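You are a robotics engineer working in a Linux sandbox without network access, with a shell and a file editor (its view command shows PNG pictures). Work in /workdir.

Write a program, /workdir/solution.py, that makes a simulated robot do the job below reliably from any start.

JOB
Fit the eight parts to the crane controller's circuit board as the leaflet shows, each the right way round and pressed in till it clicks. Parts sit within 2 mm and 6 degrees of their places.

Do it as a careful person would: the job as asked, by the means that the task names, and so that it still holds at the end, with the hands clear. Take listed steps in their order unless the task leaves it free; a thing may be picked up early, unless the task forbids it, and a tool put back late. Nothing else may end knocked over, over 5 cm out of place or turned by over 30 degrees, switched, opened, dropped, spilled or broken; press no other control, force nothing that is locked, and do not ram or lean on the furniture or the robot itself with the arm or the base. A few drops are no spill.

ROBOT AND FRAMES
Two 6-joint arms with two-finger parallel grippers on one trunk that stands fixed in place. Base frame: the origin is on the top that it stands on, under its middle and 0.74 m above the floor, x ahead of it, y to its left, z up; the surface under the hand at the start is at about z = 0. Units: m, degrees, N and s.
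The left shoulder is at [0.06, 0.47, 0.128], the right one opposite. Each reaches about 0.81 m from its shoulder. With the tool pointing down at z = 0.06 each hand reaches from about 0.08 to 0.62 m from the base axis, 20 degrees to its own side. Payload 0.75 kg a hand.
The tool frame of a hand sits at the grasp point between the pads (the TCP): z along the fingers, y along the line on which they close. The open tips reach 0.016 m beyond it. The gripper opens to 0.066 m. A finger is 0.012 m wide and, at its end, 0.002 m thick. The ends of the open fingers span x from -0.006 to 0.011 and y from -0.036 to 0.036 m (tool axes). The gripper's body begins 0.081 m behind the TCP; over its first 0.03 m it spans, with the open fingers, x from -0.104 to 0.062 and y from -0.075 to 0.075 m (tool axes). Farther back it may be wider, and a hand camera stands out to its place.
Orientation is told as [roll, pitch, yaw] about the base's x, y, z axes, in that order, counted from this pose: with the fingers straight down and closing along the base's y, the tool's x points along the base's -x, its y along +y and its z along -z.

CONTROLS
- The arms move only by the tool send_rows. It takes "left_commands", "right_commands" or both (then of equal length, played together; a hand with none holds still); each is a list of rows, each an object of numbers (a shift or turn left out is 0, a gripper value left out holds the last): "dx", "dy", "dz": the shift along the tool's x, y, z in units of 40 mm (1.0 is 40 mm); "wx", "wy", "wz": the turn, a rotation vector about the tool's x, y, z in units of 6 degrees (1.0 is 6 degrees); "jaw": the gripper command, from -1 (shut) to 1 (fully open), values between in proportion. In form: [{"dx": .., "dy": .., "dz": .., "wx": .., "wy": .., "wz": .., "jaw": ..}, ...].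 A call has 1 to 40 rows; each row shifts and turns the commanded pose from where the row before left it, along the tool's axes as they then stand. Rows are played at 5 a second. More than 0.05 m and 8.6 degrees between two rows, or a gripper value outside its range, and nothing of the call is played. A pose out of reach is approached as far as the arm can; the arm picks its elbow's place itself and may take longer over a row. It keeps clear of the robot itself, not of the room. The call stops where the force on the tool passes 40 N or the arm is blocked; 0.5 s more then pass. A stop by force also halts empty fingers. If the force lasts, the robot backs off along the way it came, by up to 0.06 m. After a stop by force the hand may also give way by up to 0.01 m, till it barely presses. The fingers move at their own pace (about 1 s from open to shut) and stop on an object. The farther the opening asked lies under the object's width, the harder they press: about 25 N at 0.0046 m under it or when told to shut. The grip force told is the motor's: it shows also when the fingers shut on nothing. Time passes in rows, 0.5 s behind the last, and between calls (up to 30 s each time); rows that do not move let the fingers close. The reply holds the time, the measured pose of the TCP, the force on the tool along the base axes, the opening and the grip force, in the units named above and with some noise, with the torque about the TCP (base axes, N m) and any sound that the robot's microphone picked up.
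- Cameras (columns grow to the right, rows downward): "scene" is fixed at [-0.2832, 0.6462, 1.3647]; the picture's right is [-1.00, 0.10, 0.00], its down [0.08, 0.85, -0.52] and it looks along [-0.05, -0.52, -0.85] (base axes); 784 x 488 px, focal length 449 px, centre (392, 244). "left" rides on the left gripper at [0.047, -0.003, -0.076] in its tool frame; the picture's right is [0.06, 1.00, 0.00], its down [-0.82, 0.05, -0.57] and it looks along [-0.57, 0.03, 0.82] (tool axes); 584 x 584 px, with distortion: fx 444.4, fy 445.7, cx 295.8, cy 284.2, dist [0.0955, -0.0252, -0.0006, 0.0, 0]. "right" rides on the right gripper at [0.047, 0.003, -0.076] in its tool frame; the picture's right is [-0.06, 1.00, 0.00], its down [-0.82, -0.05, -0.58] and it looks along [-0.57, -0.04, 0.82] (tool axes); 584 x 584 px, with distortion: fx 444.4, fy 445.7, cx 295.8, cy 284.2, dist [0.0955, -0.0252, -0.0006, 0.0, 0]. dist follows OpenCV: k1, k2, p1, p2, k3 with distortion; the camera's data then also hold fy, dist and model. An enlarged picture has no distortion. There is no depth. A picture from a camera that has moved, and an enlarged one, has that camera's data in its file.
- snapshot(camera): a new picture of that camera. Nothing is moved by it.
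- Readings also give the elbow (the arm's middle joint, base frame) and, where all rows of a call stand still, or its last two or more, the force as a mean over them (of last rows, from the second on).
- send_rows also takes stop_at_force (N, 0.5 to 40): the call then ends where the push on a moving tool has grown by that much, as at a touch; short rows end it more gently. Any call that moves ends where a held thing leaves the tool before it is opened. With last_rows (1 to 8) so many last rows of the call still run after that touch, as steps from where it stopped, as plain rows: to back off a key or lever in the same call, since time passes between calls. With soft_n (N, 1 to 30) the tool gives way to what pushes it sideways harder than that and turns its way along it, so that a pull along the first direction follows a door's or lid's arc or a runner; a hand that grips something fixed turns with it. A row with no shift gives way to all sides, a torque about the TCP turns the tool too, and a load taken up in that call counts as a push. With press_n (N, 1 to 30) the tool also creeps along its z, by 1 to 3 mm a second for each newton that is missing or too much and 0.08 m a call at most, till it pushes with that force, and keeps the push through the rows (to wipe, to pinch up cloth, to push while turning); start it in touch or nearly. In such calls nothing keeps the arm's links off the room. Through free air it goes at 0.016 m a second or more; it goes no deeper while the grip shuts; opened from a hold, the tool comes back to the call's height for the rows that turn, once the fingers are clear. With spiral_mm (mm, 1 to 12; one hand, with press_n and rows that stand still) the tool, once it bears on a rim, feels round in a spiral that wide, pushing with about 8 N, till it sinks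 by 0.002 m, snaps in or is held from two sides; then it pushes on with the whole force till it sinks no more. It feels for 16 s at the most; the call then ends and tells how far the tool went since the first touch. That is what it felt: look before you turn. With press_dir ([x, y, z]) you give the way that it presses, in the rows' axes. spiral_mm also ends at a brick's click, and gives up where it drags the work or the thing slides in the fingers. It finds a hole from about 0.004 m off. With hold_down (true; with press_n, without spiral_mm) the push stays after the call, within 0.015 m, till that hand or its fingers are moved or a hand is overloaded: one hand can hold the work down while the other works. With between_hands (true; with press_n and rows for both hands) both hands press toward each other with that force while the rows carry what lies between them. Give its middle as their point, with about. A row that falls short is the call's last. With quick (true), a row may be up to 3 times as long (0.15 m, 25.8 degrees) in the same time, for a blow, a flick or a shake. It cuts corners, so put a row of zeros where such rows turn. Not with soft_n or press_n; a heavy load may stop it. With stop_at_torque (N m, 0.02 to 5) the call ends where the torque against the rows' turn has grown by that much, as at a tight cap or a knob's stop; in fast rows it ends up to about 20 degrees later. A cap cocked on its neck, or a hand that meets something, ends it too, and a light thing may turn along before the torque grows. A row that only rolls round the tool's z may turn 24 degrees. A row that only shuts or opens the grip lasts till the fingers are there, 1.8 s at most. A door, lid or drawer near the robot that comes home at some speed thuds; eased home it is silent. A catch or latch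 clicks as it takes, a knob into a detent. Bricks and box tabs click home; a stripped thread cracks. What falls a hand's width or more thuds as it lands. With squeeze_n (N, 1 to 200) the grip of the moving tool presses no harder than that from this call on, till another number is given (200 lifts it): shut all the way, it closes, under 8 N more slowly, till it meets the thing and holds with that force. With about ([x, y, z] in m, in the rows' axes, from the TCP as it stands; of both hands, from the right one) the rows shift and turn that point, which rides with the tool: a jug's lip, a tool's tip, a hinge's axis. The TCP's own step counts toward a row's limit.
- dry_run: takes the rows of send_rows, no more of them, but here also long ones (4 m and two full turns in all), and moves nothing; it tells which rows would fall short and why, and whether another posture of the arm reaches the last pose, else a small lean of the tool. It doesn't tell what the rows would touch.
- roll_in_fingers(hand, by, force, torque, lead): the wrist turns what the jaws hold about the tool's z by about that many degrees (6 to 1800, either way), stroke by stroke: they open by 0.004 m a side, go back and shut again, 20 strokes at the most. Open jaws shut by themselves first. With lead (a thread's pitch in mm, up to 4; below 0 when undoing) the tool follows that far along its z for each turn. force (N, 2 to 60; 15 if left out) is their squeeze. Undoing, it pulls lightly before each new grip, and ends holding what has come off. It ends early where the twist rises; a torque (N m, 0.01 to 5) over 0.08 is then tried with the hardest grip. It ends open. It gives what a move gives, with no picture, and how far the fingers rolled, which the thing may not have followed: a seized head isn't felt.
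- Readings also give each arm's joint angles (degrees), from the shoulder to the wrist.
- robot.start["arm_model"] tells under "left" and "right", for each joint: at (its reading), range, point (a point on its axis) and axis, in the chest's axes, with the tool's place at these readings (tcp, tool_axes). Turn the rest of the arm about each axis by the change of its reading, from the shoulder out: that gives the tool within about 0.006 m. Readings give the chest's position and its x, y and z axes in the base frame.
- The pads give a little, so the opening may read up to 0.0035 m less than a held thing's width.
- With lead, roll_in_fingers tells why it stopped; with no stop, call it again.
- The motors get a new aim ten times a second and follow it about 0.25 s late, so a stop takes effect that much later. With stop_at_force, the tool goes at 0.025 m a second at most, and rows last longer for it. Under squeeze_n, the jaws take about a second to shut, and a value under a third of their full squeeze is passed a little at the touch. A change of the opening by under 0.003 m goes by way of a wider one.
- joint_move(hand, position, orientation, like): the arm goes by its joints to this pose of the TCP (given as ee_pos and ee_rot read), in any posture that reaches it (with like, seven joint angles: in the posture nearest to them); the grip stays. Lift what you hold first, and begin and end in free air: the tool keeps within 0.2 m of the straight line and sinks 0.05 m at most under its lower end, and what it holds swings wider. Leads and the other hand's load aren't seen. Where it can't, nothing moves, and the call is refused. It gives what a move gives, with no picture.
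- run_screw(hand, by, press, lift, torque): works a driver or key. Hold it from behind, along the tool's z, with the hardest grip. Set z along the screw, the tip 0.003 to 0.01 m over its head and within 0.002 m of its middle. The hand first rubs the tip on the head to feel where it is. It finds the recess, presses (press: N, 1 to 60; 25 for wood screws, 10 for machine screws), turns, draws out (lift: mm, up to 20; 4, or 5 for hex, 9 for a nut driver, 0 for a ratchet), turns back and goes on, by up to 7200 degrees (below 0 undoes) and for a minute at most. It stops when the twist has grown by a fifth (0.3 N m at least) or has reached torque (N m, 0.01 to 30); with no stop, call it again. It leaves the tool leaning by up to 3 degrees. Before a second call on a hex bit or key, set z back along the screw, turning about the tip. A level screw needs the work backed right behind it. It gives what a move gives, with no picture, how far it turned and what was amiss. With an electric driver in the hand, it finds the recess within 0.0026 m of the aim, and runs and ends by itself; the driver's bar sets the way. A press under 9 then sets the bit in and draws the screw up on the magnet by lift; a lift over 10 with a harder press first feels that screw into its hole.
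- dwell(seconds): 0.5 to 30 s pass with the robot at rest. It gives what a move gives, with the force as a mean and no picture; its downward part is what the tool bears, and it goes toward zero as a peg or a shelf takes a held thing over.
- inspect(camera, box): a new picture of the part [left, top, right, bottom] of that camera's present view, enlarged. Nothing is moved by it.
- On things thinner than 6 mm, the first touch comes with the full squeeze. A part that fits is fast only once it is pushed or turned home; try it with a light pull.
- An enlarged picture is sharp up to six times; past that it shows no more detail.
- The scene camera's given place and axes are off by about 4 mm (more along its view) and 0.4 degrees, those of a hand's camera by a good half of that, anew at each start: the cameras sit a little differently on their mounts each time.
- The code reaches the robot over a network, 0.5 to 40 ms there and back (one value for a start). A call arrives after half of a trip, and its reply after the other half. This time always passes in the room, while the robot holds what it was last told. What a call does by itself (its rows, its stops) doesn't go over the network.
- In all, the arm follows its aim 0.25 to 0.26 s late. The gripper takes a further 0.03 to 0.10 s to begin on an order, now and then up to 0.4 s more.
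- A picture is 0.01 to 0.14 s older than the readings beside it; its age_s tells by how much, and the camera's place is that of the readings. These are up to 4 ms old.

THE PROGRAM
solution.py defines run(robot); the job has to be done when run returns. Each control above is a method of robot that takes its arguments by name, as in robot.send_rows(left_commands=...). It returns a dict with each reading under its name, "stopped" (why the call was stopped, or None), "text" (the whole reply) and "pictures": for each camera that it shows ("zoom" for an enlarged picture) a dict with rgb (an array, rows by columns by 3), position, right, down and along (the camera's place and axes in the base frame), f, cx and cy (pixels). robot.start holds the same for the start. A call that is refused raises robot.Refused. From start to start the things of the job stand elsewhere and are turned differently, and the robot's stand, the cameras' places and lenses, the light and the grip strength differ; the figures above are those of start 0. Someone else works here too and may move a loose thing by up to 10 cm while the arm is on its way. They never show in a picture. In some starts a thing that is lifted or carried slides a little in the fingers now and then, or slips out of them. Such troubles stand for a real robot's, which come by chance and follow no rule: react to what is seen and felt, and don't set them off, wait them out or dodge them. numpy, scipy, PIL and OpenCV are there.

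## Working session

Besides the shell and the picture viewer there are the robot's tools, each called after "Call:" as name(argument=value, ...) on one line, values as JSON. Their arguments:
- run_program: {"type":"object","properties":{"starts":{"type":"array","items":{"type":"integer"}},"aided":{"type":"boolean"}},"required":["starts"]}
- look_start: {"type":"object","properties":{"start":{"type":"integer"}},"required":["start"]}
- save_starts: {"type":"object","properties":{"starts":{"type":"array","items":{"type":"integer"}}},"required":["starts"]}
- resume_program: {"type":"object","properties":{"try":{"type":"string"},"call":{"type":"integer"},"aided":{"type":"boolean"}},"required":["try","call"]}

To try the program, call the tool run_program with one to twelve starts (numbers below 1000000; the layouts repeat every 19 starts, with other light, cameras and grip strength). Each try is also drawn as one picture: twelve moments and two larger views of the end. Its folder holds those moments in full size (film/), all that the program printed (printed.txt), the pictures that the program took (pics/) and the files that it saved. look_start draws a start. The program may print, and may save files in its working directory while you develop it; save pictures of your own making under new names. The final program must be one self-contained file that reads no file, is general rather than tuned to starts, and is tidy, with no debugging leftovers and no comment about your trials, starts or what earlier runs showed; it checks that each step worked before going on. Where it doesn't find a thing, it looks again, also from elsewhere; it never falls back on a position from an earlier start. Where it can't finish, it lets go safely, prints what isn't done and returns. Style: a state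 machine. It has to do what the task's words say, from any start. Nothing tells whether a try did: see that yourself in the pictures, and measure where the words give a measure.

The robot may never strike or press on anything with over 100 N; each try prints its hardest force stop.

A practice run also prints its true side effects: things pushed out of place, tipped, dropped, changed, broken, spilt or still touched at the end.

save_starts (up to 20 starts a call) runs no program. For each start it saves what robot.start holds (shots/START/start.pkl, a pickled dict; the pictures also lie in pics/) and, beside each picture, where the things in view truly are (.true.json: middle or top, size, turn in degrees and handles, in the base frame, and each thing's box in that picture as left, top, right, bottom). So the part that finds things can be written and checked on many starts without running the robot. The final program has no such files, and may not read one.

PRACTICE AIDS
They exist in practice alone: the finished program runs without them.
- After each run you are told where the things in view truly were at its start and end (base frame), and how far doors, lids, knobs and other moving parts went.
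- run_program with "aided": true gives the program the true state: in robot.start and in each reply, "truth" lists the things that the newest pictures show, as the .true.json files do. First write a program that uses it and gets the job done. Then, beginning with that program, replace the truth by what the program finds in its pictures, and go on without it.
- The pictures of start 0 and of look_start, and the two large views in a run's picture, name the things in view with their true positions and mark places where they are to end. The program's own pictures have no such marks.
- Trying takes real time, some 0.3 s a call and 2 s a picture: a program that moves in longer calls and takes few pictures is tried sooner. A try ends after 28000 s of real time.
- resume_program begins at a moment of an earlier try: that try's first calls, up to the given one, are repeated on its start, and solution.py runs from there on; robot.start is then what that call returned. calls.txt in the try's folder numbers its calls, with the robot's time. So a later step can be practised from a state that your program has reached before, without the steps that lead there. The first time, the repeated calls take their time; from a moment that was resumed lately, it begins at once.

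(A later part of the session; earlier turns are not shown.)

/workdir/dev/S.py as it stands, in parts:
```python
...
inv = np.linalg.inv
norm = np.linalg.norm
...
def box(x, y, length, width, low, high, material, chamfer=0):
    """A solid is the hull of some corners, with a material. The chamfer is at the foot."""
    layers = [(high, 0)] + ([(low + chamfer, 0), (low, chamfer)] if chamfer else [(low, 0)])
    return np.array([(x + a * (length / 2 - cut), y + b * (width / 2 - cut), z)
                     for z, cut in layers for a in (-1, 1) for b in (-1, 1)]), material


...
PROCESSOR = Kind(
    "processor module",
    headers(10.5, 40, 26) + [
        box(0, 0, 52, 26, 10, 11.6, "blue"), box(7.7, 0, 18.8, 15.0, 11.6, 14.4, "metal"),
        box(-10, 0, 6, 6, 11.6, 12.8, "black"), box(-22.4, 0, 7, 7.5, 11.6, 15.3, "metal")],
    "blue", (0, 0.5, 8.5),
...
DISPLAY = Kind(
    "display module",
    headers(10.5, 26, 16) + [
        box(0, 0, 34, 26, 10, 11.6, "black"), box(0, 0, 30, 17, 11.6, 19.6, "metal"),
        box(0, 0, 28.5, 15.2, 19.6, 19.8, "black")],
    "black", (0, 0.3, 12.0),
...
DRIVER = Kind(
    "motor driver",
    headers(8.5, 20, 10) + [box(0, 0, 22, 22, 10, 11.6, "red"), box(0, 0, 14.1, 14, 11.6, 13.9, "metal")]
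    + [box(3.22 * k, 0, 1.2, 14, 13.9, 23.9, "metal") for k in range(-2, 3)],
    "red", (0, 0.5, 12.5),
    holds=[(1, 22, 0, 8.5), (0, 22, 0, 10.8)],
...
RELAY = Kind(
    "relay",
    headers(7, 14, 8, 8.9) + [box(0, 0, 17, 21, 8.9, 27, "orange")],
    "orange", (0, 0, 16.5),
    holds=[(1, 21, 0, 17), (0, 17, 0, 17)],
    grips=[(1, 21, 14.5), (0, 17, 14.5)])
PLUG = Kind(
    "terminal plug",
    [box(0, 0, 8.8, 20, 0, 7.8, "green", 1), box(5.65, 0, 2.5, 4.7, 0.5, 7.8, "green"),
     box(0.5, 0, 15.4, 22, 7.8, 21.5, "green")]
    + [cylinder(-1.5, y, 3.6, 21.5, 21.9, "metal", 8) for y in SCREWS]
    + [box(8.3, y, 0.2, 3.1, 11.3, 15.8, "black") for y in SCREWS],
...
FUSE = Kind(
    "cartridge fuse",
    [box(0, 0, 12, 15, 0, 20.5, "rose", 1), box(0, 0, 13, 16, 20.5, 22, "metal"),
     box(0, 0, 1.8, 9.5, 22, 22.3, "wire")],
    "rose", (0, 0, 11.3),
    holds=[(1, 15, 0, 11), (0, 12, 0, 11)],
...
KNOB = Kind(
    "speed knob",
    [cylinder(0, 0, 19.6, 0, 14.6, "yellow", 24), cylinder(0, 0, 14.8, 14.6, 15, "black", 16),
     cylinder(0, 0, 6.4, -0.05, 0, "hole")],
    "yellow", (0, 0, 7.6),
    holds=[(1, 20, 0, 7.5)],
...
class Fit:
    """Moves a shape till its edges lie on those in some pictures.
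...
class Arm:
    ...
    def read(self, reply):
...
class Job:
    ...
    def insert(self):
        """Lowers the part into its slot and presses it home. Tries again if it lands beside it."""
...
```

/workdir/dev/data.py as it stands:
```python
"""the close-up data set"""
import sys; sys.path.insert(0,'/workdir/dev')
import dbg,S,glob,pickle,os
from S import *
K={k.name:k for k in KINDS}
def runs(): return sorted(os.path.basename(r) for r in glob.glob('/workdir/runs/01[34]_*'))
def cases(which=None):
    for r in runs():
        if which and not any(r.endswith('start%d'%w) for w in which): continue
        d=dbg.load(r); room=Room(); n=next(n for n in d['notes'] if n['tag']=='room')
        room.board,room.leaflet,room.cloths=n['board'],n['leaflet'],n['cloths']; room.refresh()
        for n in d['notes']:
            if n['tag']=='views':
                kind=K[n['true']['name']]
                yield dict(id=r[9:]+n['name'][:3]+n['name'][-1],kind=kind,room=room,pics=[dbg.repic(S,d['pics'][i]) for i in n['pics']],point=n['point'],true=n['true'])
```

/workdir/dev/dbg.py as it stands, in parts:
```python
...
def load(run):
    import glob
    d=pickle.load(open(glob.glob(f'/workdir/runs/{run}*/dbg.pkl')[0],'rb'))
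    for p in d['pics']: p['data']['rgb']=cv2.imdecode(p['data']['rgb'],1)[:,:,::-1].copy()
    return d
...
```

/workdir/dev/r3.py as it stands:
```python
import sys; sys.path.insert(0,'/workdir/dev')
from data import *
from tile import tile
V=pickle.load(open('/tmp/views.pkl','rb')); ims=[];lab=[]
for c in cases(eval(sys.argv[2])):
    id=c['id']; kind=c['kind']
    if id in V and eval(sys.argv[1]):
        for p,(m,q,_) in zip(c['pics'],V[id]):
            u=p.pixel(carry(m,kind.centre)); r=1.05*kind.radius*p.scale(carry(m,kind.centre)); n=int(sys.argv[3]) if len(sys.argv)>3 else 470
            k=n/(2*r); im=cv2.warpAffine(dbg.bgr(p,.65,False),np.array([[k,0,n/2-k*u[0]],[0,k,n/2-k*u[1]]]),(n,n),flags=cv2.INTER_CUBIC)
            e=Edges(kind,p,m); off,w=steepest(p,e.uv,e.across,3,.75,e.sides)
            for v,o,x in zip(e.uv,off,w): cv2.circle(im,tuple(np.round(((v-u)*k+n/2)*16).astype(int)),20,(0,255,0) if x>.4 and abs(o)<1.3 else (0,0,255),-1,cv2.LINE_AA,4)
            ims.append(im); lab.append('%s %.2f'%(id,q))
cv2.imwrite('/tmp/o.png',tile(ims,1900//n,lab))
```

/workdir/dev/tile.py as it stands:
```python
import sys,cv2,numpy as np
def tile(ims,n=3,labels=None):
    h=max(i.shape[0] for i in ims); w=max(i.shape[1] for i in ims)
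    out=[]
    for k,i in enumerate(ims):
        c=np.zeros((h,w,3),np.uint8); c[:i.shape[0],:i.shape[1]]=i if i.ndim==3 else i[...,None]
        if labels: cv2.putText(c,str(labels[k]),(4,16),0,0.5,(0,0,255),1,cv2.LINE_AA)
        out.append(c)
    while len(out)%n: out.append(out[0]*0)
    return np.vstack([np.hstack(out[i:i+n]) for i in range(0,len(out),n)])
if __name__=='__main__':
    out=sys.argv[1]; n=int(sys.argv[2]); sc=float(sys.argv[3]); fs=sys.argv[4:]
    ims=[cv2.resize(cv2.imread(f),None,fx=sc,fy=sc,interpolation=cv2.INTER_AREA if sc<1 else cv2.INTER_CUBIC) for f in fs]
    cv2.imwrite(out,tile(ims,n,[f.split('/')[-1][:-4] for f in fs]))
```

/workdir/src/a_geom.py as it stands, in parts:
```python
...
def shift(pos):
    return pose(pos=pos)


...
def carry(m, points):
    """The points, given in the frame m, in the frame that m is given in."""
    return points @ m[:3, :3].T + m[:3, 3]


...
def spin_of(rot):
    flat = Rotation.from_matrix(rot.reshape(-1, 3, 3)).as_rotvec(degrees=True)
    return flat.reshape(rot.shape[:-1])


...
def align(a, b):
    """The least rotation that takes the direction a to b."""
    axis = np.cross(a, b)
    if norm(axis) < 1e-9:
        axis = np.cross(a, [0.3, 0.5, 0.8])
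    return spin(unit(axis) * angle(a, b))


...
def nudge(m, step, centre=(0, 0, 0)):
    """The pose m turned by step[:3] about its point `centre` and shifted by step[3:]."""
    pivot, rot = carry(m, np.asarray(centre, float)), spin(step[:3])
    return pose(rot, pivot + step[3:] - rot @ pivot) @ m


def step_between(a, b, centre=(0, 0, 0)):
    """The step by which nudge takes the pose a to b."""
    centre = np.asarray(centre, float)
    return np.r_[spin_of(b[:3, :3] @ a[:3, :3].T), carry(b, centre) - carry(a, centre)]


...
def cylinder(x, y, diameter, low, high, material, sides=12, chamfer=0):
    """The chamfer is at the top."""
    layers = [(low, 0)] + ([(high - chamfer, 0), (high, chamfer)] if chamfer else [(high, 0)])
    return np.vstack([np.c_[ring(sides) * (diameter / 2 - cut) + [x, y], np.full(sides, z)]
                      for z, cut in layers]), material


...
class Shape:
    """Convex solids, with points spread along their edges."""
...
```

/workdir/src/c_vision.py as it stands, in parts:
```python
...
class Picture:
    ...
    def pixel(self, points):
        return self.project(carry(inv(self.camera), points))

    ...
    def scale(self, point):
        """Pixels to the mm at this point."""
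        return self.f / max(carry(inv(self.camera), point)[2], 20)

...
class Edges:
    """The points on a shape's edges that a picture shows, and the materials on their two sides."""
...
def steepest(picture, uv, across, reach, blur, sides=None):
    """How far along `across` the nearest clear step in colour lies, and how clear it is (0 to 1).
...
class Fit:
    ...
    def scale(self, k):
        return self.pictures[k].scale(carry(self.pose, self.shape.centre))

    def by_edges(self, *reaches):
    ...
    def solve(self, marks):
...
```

View /tmp/o.png

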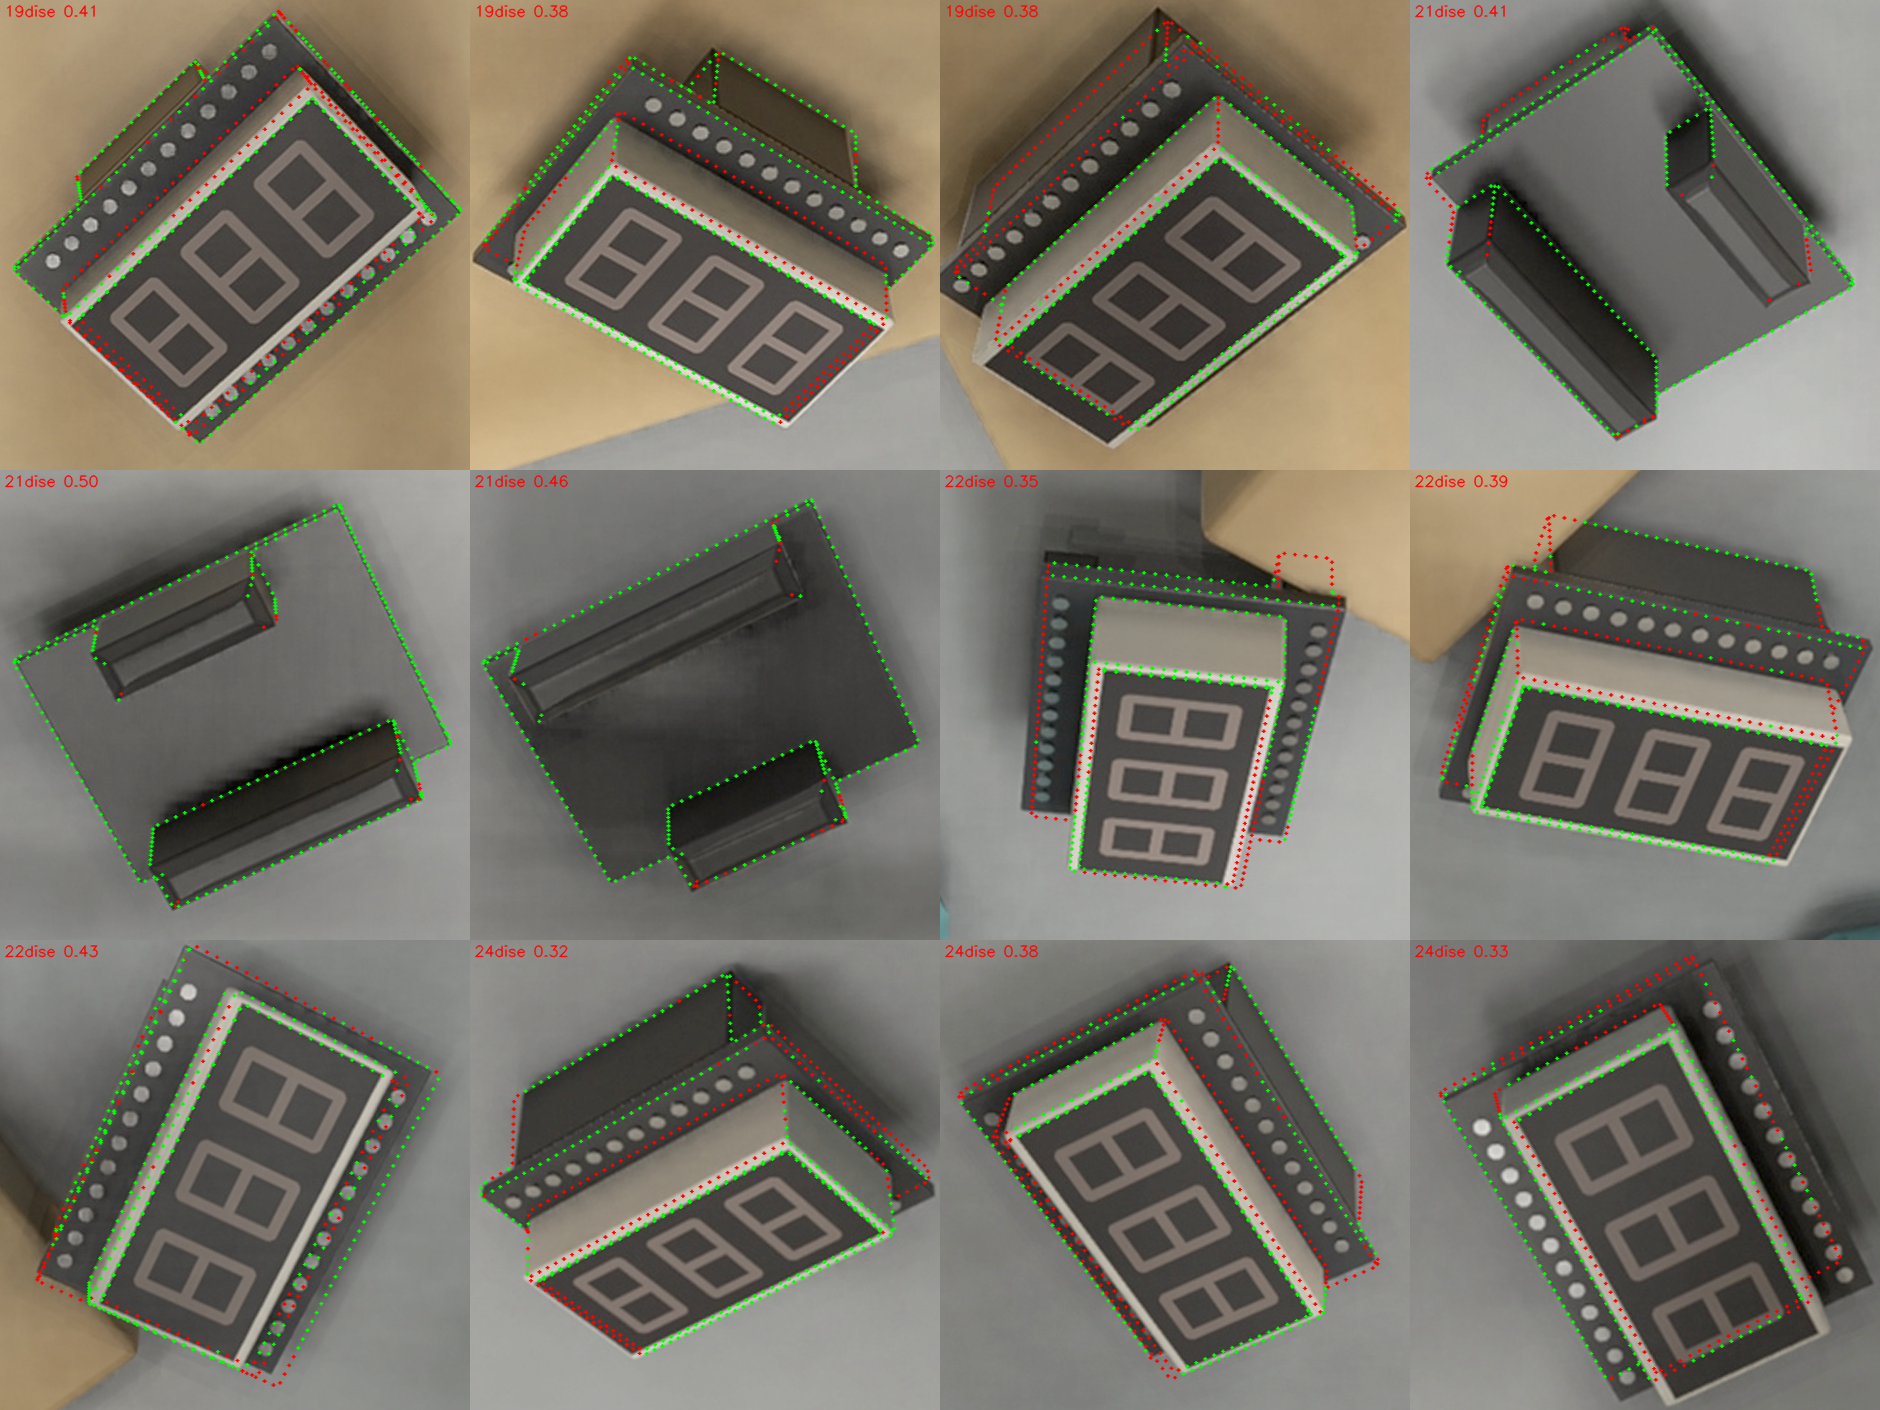

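```bash
cd /workdir; python dev/r3.py 'kind is not DISPLAY and (id[:2]=="32" and id!="32mot2" or id in ("19rely","19speb","20proe","33proe","35motr","29rely"))' '[32,19,20,33,35,29]' 316
```

```text
(no output)
```

View /tmp/o.png

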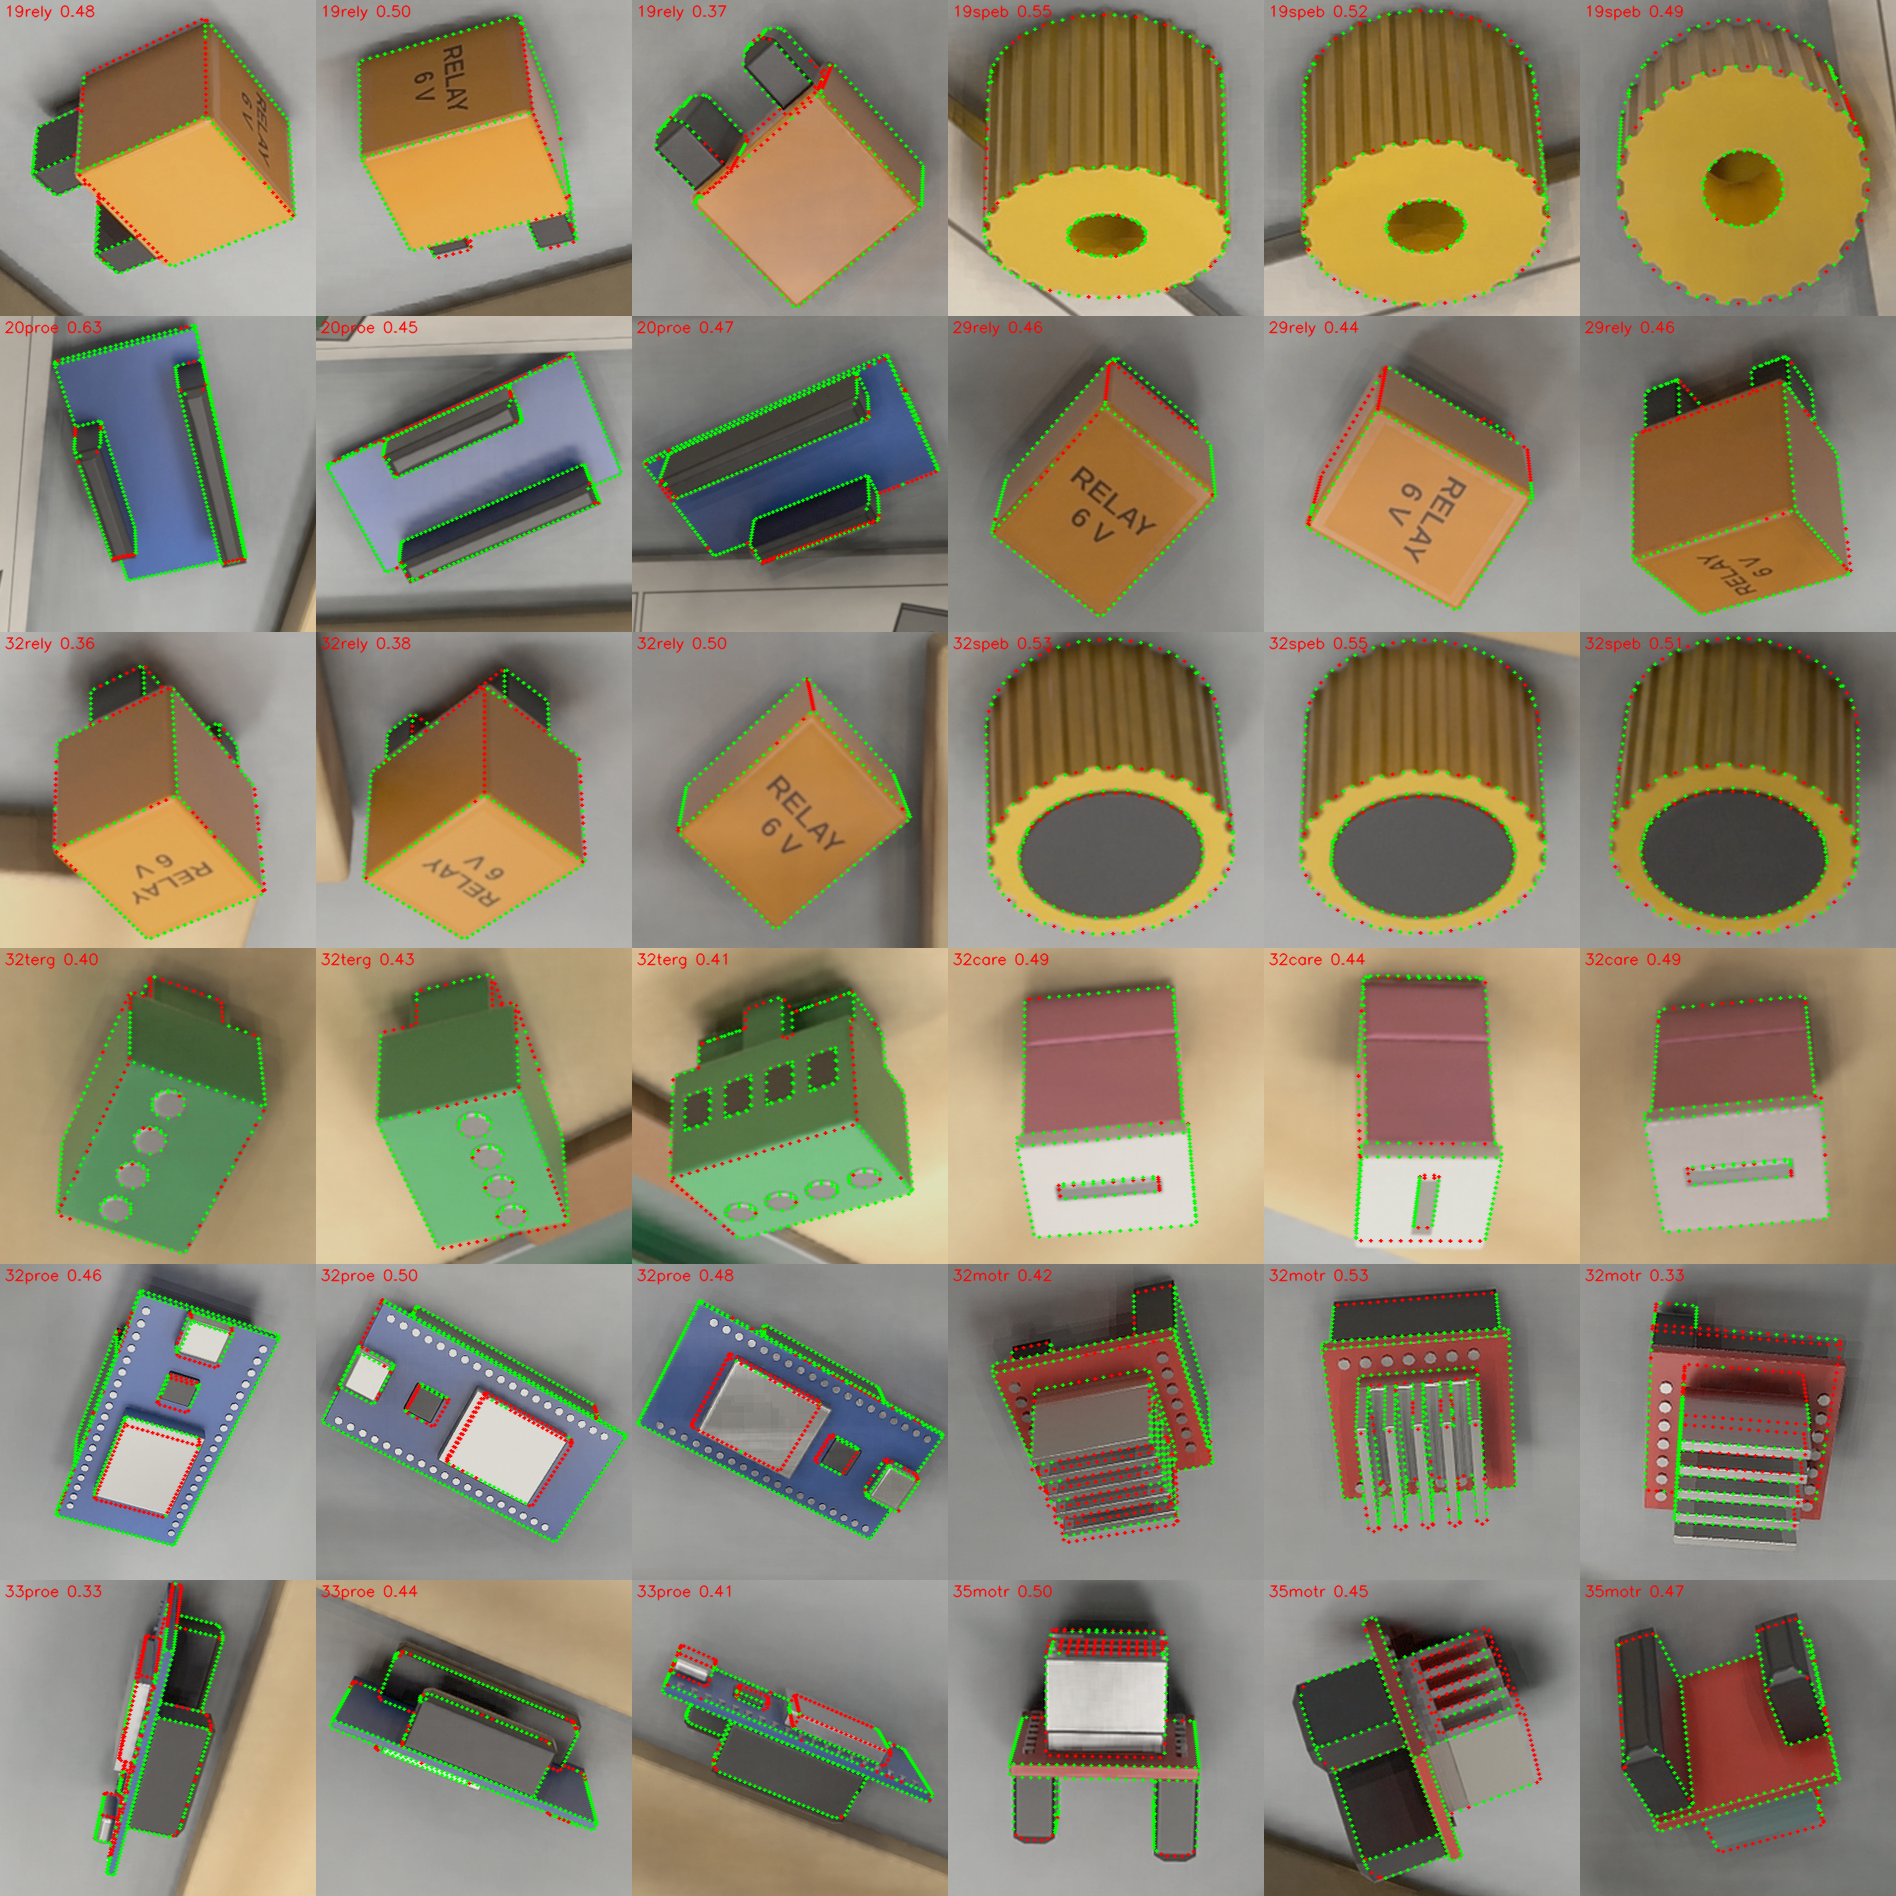

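```bash
cd /workdir; cat > dev/ba2.py <<'E'
"""adjusts a model's dimensions to the data set"""
import os; os.environ['OMP_NUM_THREADS']=os.environ['OPENBLAS_NUM_THREADS']='1'
import sys; sys.path.insert(0,'/workdir/dev')
from data import *
from scipy.spatial import cKDTree
class P(dict): __getattr__=dict.__getitem__
def hd(p): return [box(0,p.row,p.long,p.hw,p.h0,p.hh,'black',1.2),box(0,-p.row,p.short,p.hw,p.h0,p.hh,'black',1.2)]
M={
'dis':(DISPLAY,dict(row=10.5,long=26,short=16,hw=5,h0=0,hh=10,th=11.6,W=26,hx=0,hy=0,hl=32,hW=17,ht=19.6,fx=0,fy=0,fl=30.3,fw=15.2,ft=19.9),
  lambda p:hd(p)+[box(0,0,34,p.W,p.hh,p.th,'black'),box(p.hx,p.hy,p.hl,p.hW,p.th,p.ht,'metal'),box(p.fx,p.fy,p.fl,p.fw,p.ht,p.ft,'black')],{'hh'}),
'pro':(PROCESSOR,dict(row=10.5,long=40,short=26,hw=5,h0=0,hh=10,th=11.6,W=26,sx=7.2,sl=18.8,sw=15,st=14.4,cx=-10,cl=6,cw=6,ct=12.8,ux=-22.4,ul=7,uw=7.5,ut=15.3),
  lambda p:hd(p)+[box(0,0,52,p.W,p.hh,p.th,'blue'),box(p.sx,0,p.sl,p.sw,p.th,p.st,'metal'),box(p.cx,0,p.cl,p.cw,p.th,p.ct,'black'),box(p.ux,0,p.ul,p.uw,p.th,p.ut,'metal')],{'hh'}),
'mot':(DRIVER,dict(row=8.5,long=20,short=10,hw=5,h0=0,hh=10,th=11.6,W=22,bl=14.1,bw=14,bt=13.9,pitch=3.22,ft=1.2,fw=14,top=23.9),
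  lambda p:hd(p)+[box(0,0,22,p.W,p.hh,p.th,'red'),box(0,0,p.bl,p.bw,p.th,p.bt,'metal')]+[box(p.pitch*k,0,p.ft,p.fw,p.bt,p.top,'metal') for k in range(-2,3)],{'hh'}),
'rel':(RELAY,dict(row=7,long=14,short=8,hw=5,h0=0,hh=8.9,L=17,top=27),lambda p:hd(p)+[box(0,0,p.L,21,p.hh,p.top,'orange')],{'top'}),
'ter':(PLUG,dict(fx=0,fl=8.8,fw=20,h0=0,fh=7.8,kx=5.65,kl=2.5,kw=4.7,k0=.5,bx=.5,bl=15.4,top=21.5,sx=-1.5,sp=5.07,sd=3.6,st=21.9,ww=3.1,w0=11.3,w1=15.8),
  lambda p:[box(p.fx,0,p.fl,p.fw,p.h0,p.fh,'green',1),box(p.kx,0,p.kl,p.kw,p.k0,p.fh,'green'),box(p.bx,0,p.bl,22,p.fh,p.top,'green')]+[cylinder(p.sx,p.sp*(k-1.5),p.sd,p.top,p.st,'metal',8) for k in range(4)]+[box(p.bx+p.bl/2+.1,p.sp*(k-1.5),.2,p.ww,p.w0,p.w1,'black') for k in range(4)],{'top','bx'}),
'car':(FUSE,dict(l=12,w=15,h0=0,h=20.5,cl=13,top=22,wl=1.8,ww=9.5,wt=22.3),lambda p:[box(0,0,p.l,p.w,p.h0,p.h,'rose',1),box(0,0,p.cl,16,p.h,p.top,'metal'),box(0,0,p.wl,p.ww,p.top,p.wt,'wire')],{'top'}),
'spe':(KNOB,dict(d=19.6,h=14.6,cd=14.8,ct=15,hd=6.4),lambda p:[cylinder(0,0,p.d,0,p.h,'yellow',24),cylinder(0,0,p.cd,p.h,p.ct,'black',16),cylinder(0,0,p.hd,-.05,0,'hole')],{'d'}),
}
key=sys.argv[1]; kind,p,make,fixed=M[key]; p=P(p)
for a in sys.argv[2:]: k,v=a.split('='); p[k]=float(v)
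names=[k for k in p if k not in fixed]
V=pickle.load(open('/tmp/views.pkl','rb'))
views=[]
for c in cases():
    if c['kind'] is kind and c['id'] in V:
        for pic,(m,q,_) in zip(c['pics'],V[c['id']]):
            if c['true']['tilt']==0: m=nudge(m,np.r_[spin_of(align(m[:3,2],Z)),0,0,0],kind.centre)
            views.append([pic,m,(.4,.4,3,5,5,5) if c['true']['tilt']==0 else (3,3,3,5,5,5),m,c['id']])
def shape_and_slopes(p):
    solids=make(p); sh=Shape(solids,1.0); C=np.vstack([c for c,_ in solids]); own=np.concatenate([[k]*len(c) for k,(c,_) in enumerate(solids)])
    W=np.zeros((len(sh.points),len(C))); i=0
    for k,(c,mat) in enumerate(solids):
        one=Shape([(c,mat)],1.0); idx=np.flatnonzero(own==k)
        for pt,al in zip(one.points,one.along):
            d=c-pt; t=d@al; on=np.flatnonzero(norm(d-t[:,None]*al,axis=1)<1e-6); a,b=on[t[on].argmin()],on[t[on].argmax()]
            W[i,idx[a]],W[i,idx[b]]=t[b]/(t[b]-t[a]),-t[a]/(t[b]-t[a]); i+=1
    J=[]
    for n in names:
        q=P(p); q[n]+=1e-3; J.append(W@(np.vstack([c for c,_ in make(q)])-C)/1e-3)
    return sh,np.array(J)
for it,reach in enumerate((1.5,1.2,1.0,.8,.8,.6,.6,.5,.5)):
    sh,J=shape_and_slopes(p); tree=cKDTree(np.c_[sh.points]); N=np.eye(len(names))/.7**2; g=np.zeros(len(names)); Q=[]
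    for v in views:
        pic,m,spread,exp,_=v
        tries=[]
        for d in ([(0,0),(2,0),(-2,0),(0,2),(0,-2)] if it in(0,3) else [(0,0)]):
            f=Fit(sh,[pic],exp,spread); f.pose=shift(pic.camera[:3,:2]@d)@m; tries.append(f.by_edges(*((2,1.2) if it in(0,3) else ()),reach))
        f=max(tries,key=lambda f:f.support); v[1]=m=f.pose; Q.append(f.quality)
        e=Edges(sh,pic,m); sc=f.scale(0); px=max(2,reach*sc)
        off,w=steepest(pic,e.uv,e.across,px,max(.75,px/5),e.sides); w=w/(1+(off/(px/2))**2)**2/(1+(.15*sc)**2)
        pts=carry(m,e.points); loc=carry(inv(pic.camera),pts)
        sl=(np.c_[e.across,-(e.across*loc[:,:2]).sum(1)/loc[:,2]]*(pic.f/loc[:,2:]))@pic.camera[:3,:3].T
        A=np.c_[np.radians(np.cross(pts-carry(m,sh.centre),sl)),sl]; B=np.einsum('nij,ij->in',J[:,tree.query(e.points)[1]],sl@m[:3,:3])
        H=A.T@(A*w[:,None])+f.prior; a=A.T@(w*off)+f.prior@step_between(m,exp,sh.centre); X_=A.T@(B*w[:,None])
        N+=B.T@(B*w[:,None])-X_.T@inv(H)@X_; g+=B.T@(w*off)-X_.T@inv(H)@a
    st=np.linalg.solve(N,g)*1.3
    for n,s in zip(names,st): p[n]+=s
    if it in(0,8): print(key,it,'q %.3f'%np.mean(Q),' '.join('%s=%.2f'%(k,v) for k,v in p.items()),flush=True)
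print('  unsure',[(n,round(float(s),2)) for n,s in zip(names,np.sqrt(np.diag(inv(N)))) if s>.08], 'worst',[(v[4],round(float(q),2)) for q,v in sorted(zip(Q,views),key=lambda t:t[0])[:4]])
E
(for k in dis pro rel spe; do python dev/ba2.py $k; done > /tmp/b0.txt 2>&1 & for k in mot ter car; do python dev/ba2.py $k; done > /tmp/b1.txt 2>&1; wait); cat /tmp/b0.txt /tmp/b1.txt
```

```text
Shell command timed out.
Tool interaction exceeded 880.0 seconds.
```

```bash

```

```text
(no output)
```

```bash
cat /tmp/b0.txt /tmp/b1.txt; ps aux | grep python | head; free -m
```

```text
dis 0 q 0.528 row=10.49 long=25.88 short=15.83 hw=4.94 h0=-0.65 hh=10.00 th=11.52 W=26.03 hx=0.02 hy=0.09 hl=31.20 hW=16.23 ht=18.92 fx=0.03 fy=0.07 fl=29.72 fw=13.75 ft=19.06
agent     2702  0.0  0.0   4320  2680 ?        S    14:28   0:00 grep python
               total        used        free      shared  buff/cache   available
Mem:            3984         269        3813          13          52        3715
Swap:              0           0           0
```

```bash
cd /workdir; python - <<'E'
s=open('dev/data.py').read()
s+='''
def crop(pic,point,radius):
    u=pic.pixel(point); r=radius*pic.scale(point); lo=np.maximum(u-r,0).astype(int); hi=(u+r).astype(int)
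    pic.image=pic.image[lo[1]:hi[1],lo[0]:hi[0]].copy(); pic.free=pic.free[lo[1]:hi[1],lo[0]:hi[0]].copy(); pic.middle=pic.middle-lo; pic.maps={}
    pic.free[[0,-1]]=0; pic.free[:,[0,-1]]=0
    return pic
'''
open('dev/data.py','w').write(s)
s=open('dev/ba2.py').read()
s=s.replace("views.append([pic,m,","views.append([crop(pic,carry(m,kind.centre),kind.radius+3),m,").replace("        H=A.T@","        pic.maps={k:x for k,x in pic.maps.items() if isinstance(k,str)}\n        H=A.T@")
s=s.replace("from scipy.spatial import cKDTree","from scipy.spatial import cKDTree; cv2.setNumThreads(1)")
open('dev/ba2.py','w').write(s)
E
ulimit -v 2500000; time timeout 300 python dev/ba2.py dis
```

```text
dis 0 q 0.528 row=10.49 long=25.87 short=15.83 hw=4.94 h0=-0.65 hh=10.00 th=11.52 W=26.03 hx=0.02 hy=0.09 hl=31.20 hW=16.22 ht=18.91 fx=0.04 fy=0.06 fl=29.72 fw=13.73 ft=19.06
dis 8 q 0.606 row=10.55 long=25.97 short=15.94 hw=4.89 h0=-1.05 hh=10.00 th=11.56 W=25.93 hx=0.00 hy=0.01 hl=30.99 hW=15.94 ht=18.97 fx=-0.02 fy=0.01 fl=29.82 fw=13.81 ft=19.12
  unsure [] worst [('26dise', 0.49), ('33dise', 0.49), ('28dise', 0.5), ('23dise', 0.5)]
real	0m42.792s
user	0m39.722s
sys	0m0.402s
```

```bash
cd /workdir; (for k in pro rel spe; do timeout 150 python dev/ba2.py $k; done > /tmp/b0.txt 2>&1 & for k in mot ter car; do timeout 150 python dev/ba2.py $k; done > /tmp/b1.txt 2>&1; wait); cat /tmp/b0.txt /tmp/b1.txt
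```

```text
pro 0 q 0.565 row=10.56 long=40.02 short=25.98 hw=4.87 h0=-0.81 hh=10.00 th=11.28 W=25.98 sx=6.63 sl=18.69 sw=15.35 st=14.52 cx=-11.00 cl=5.74 cw=5.89 ct=12.13 ux=-22.55 ul=6.82 uw=7.47 ut=14.53
pro 8 q 0.560 row=10.48 long=39.94 short=25.95 hw=4.90 h0=-1.06 hh=10.00 th=11.45 W=25.90 sx=6.12 sl=19.63 sw=15.73 st=14.78 cx=-11.04 cl=5.78 cw=5.83 ct=12.35 ux=-22.54 ul=7.01 uw=8.13 ut=14.41
  unsure [] worst [('19proe', 0.41), ('30proe', 0.42), ('36proe', 0.43), ('36proe', 0.46)]
rel 0 q 0.692 row=7.18 long=14.22 short=8.09 hw=4.99 h0=-0.44 hh=7.93 L=16.87 top=27.00
rel 8 q 0.601 row=7.15 long=14.16 short=8.08 hw=4.95 h0=-0.24 hh=7.94 L=16.88 top=27.00
  unsure [] worst [('29rely', 0.47), ('32rely', 0.48), ('22rely', 0.49), ('29rely', 0.5)]
spe 0 q 0.757 d=19.60 h=14.56 cd=14.91 ct=14.86 hd=6.18
spe 8 q 0.583 d=19.60 h=14.57 cd=14.83 ct=14.93 hd=6.33
  unsure [] worst [('26speb', 0.42), ('20speb', 0.44), ('21speb', 0.47), ('31speb', 0.51)]
mot 0 q 0.521 row=8.49 long=20.03 short=9.94 hw=4.84 h0=-0.82 hh=10.00 th=11.40 W=21.92 bl=13.54 bw=13.39 bt=13.87 pitch=3.19 ft=1.23 fw=13.80 top=23.11
mot 8 q 0.522 row=8.55 long=19.97 short=9.96 hw=4.89 h0=-0.99 hh=10.00 th=11.55 W=22.01 bl=13.70 bw=13.70 bt=14.44 pitch=3.21 ft=1.21 fw=14.00 top=23.06
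  unsure [] worst [('23motr', 0.37), ('34mot2', 0.4), ('23motr', 0.42), ('24motr', 0.42)]
ter 0 q 0.707 fx=0.41 fl=8.94 fw=20.35 h0=-0.19 fh=7.67 kx=6.21 kl=2.46 kw=5.22 k0=0.66 bx=0.50 bl=15.97 top=21.50 sx=-1.53 sp=5.15 sd=3.65 st=22.06 ww=3.35 w0=11.85 w1=16.00
ter 8 q 0.604 fx=0.53 fl=9.03 fw=20.17 h0=-0.46 fh=7.70 kx=6.27 kl=2.32 kw=5.12 k0=0.52 bx=0.50 bl=15.93 top=21.50 sx=-1.54 sp=5.14 sd=3.56 st=22.17 ww=3.32 w0=11.70 w1=15.98
  unsure [('kl', 0.13)] worst [('31terg', 0.5), ('37terg', 0.51), ('20terg', 0.53), ('27terg', 0.53)]
car 0 q 0.690 l=12.06 w=15.17 h0=-0.05 h=20.29 cl=12.95 top=22.00 wl=1.83 ww=10.11 wt=22.36
car 8 q 0.608 l=12.04 w=15.10 h0=-0.22 h=20.26 cl=12.94 top=22.00 wl=1.99 ww=10.13 wt=22.28
  unsure [] worst [('21care', 0.5), ('19care', 0.51), ('23care', 0.53), ('37care', 0.54)]
```

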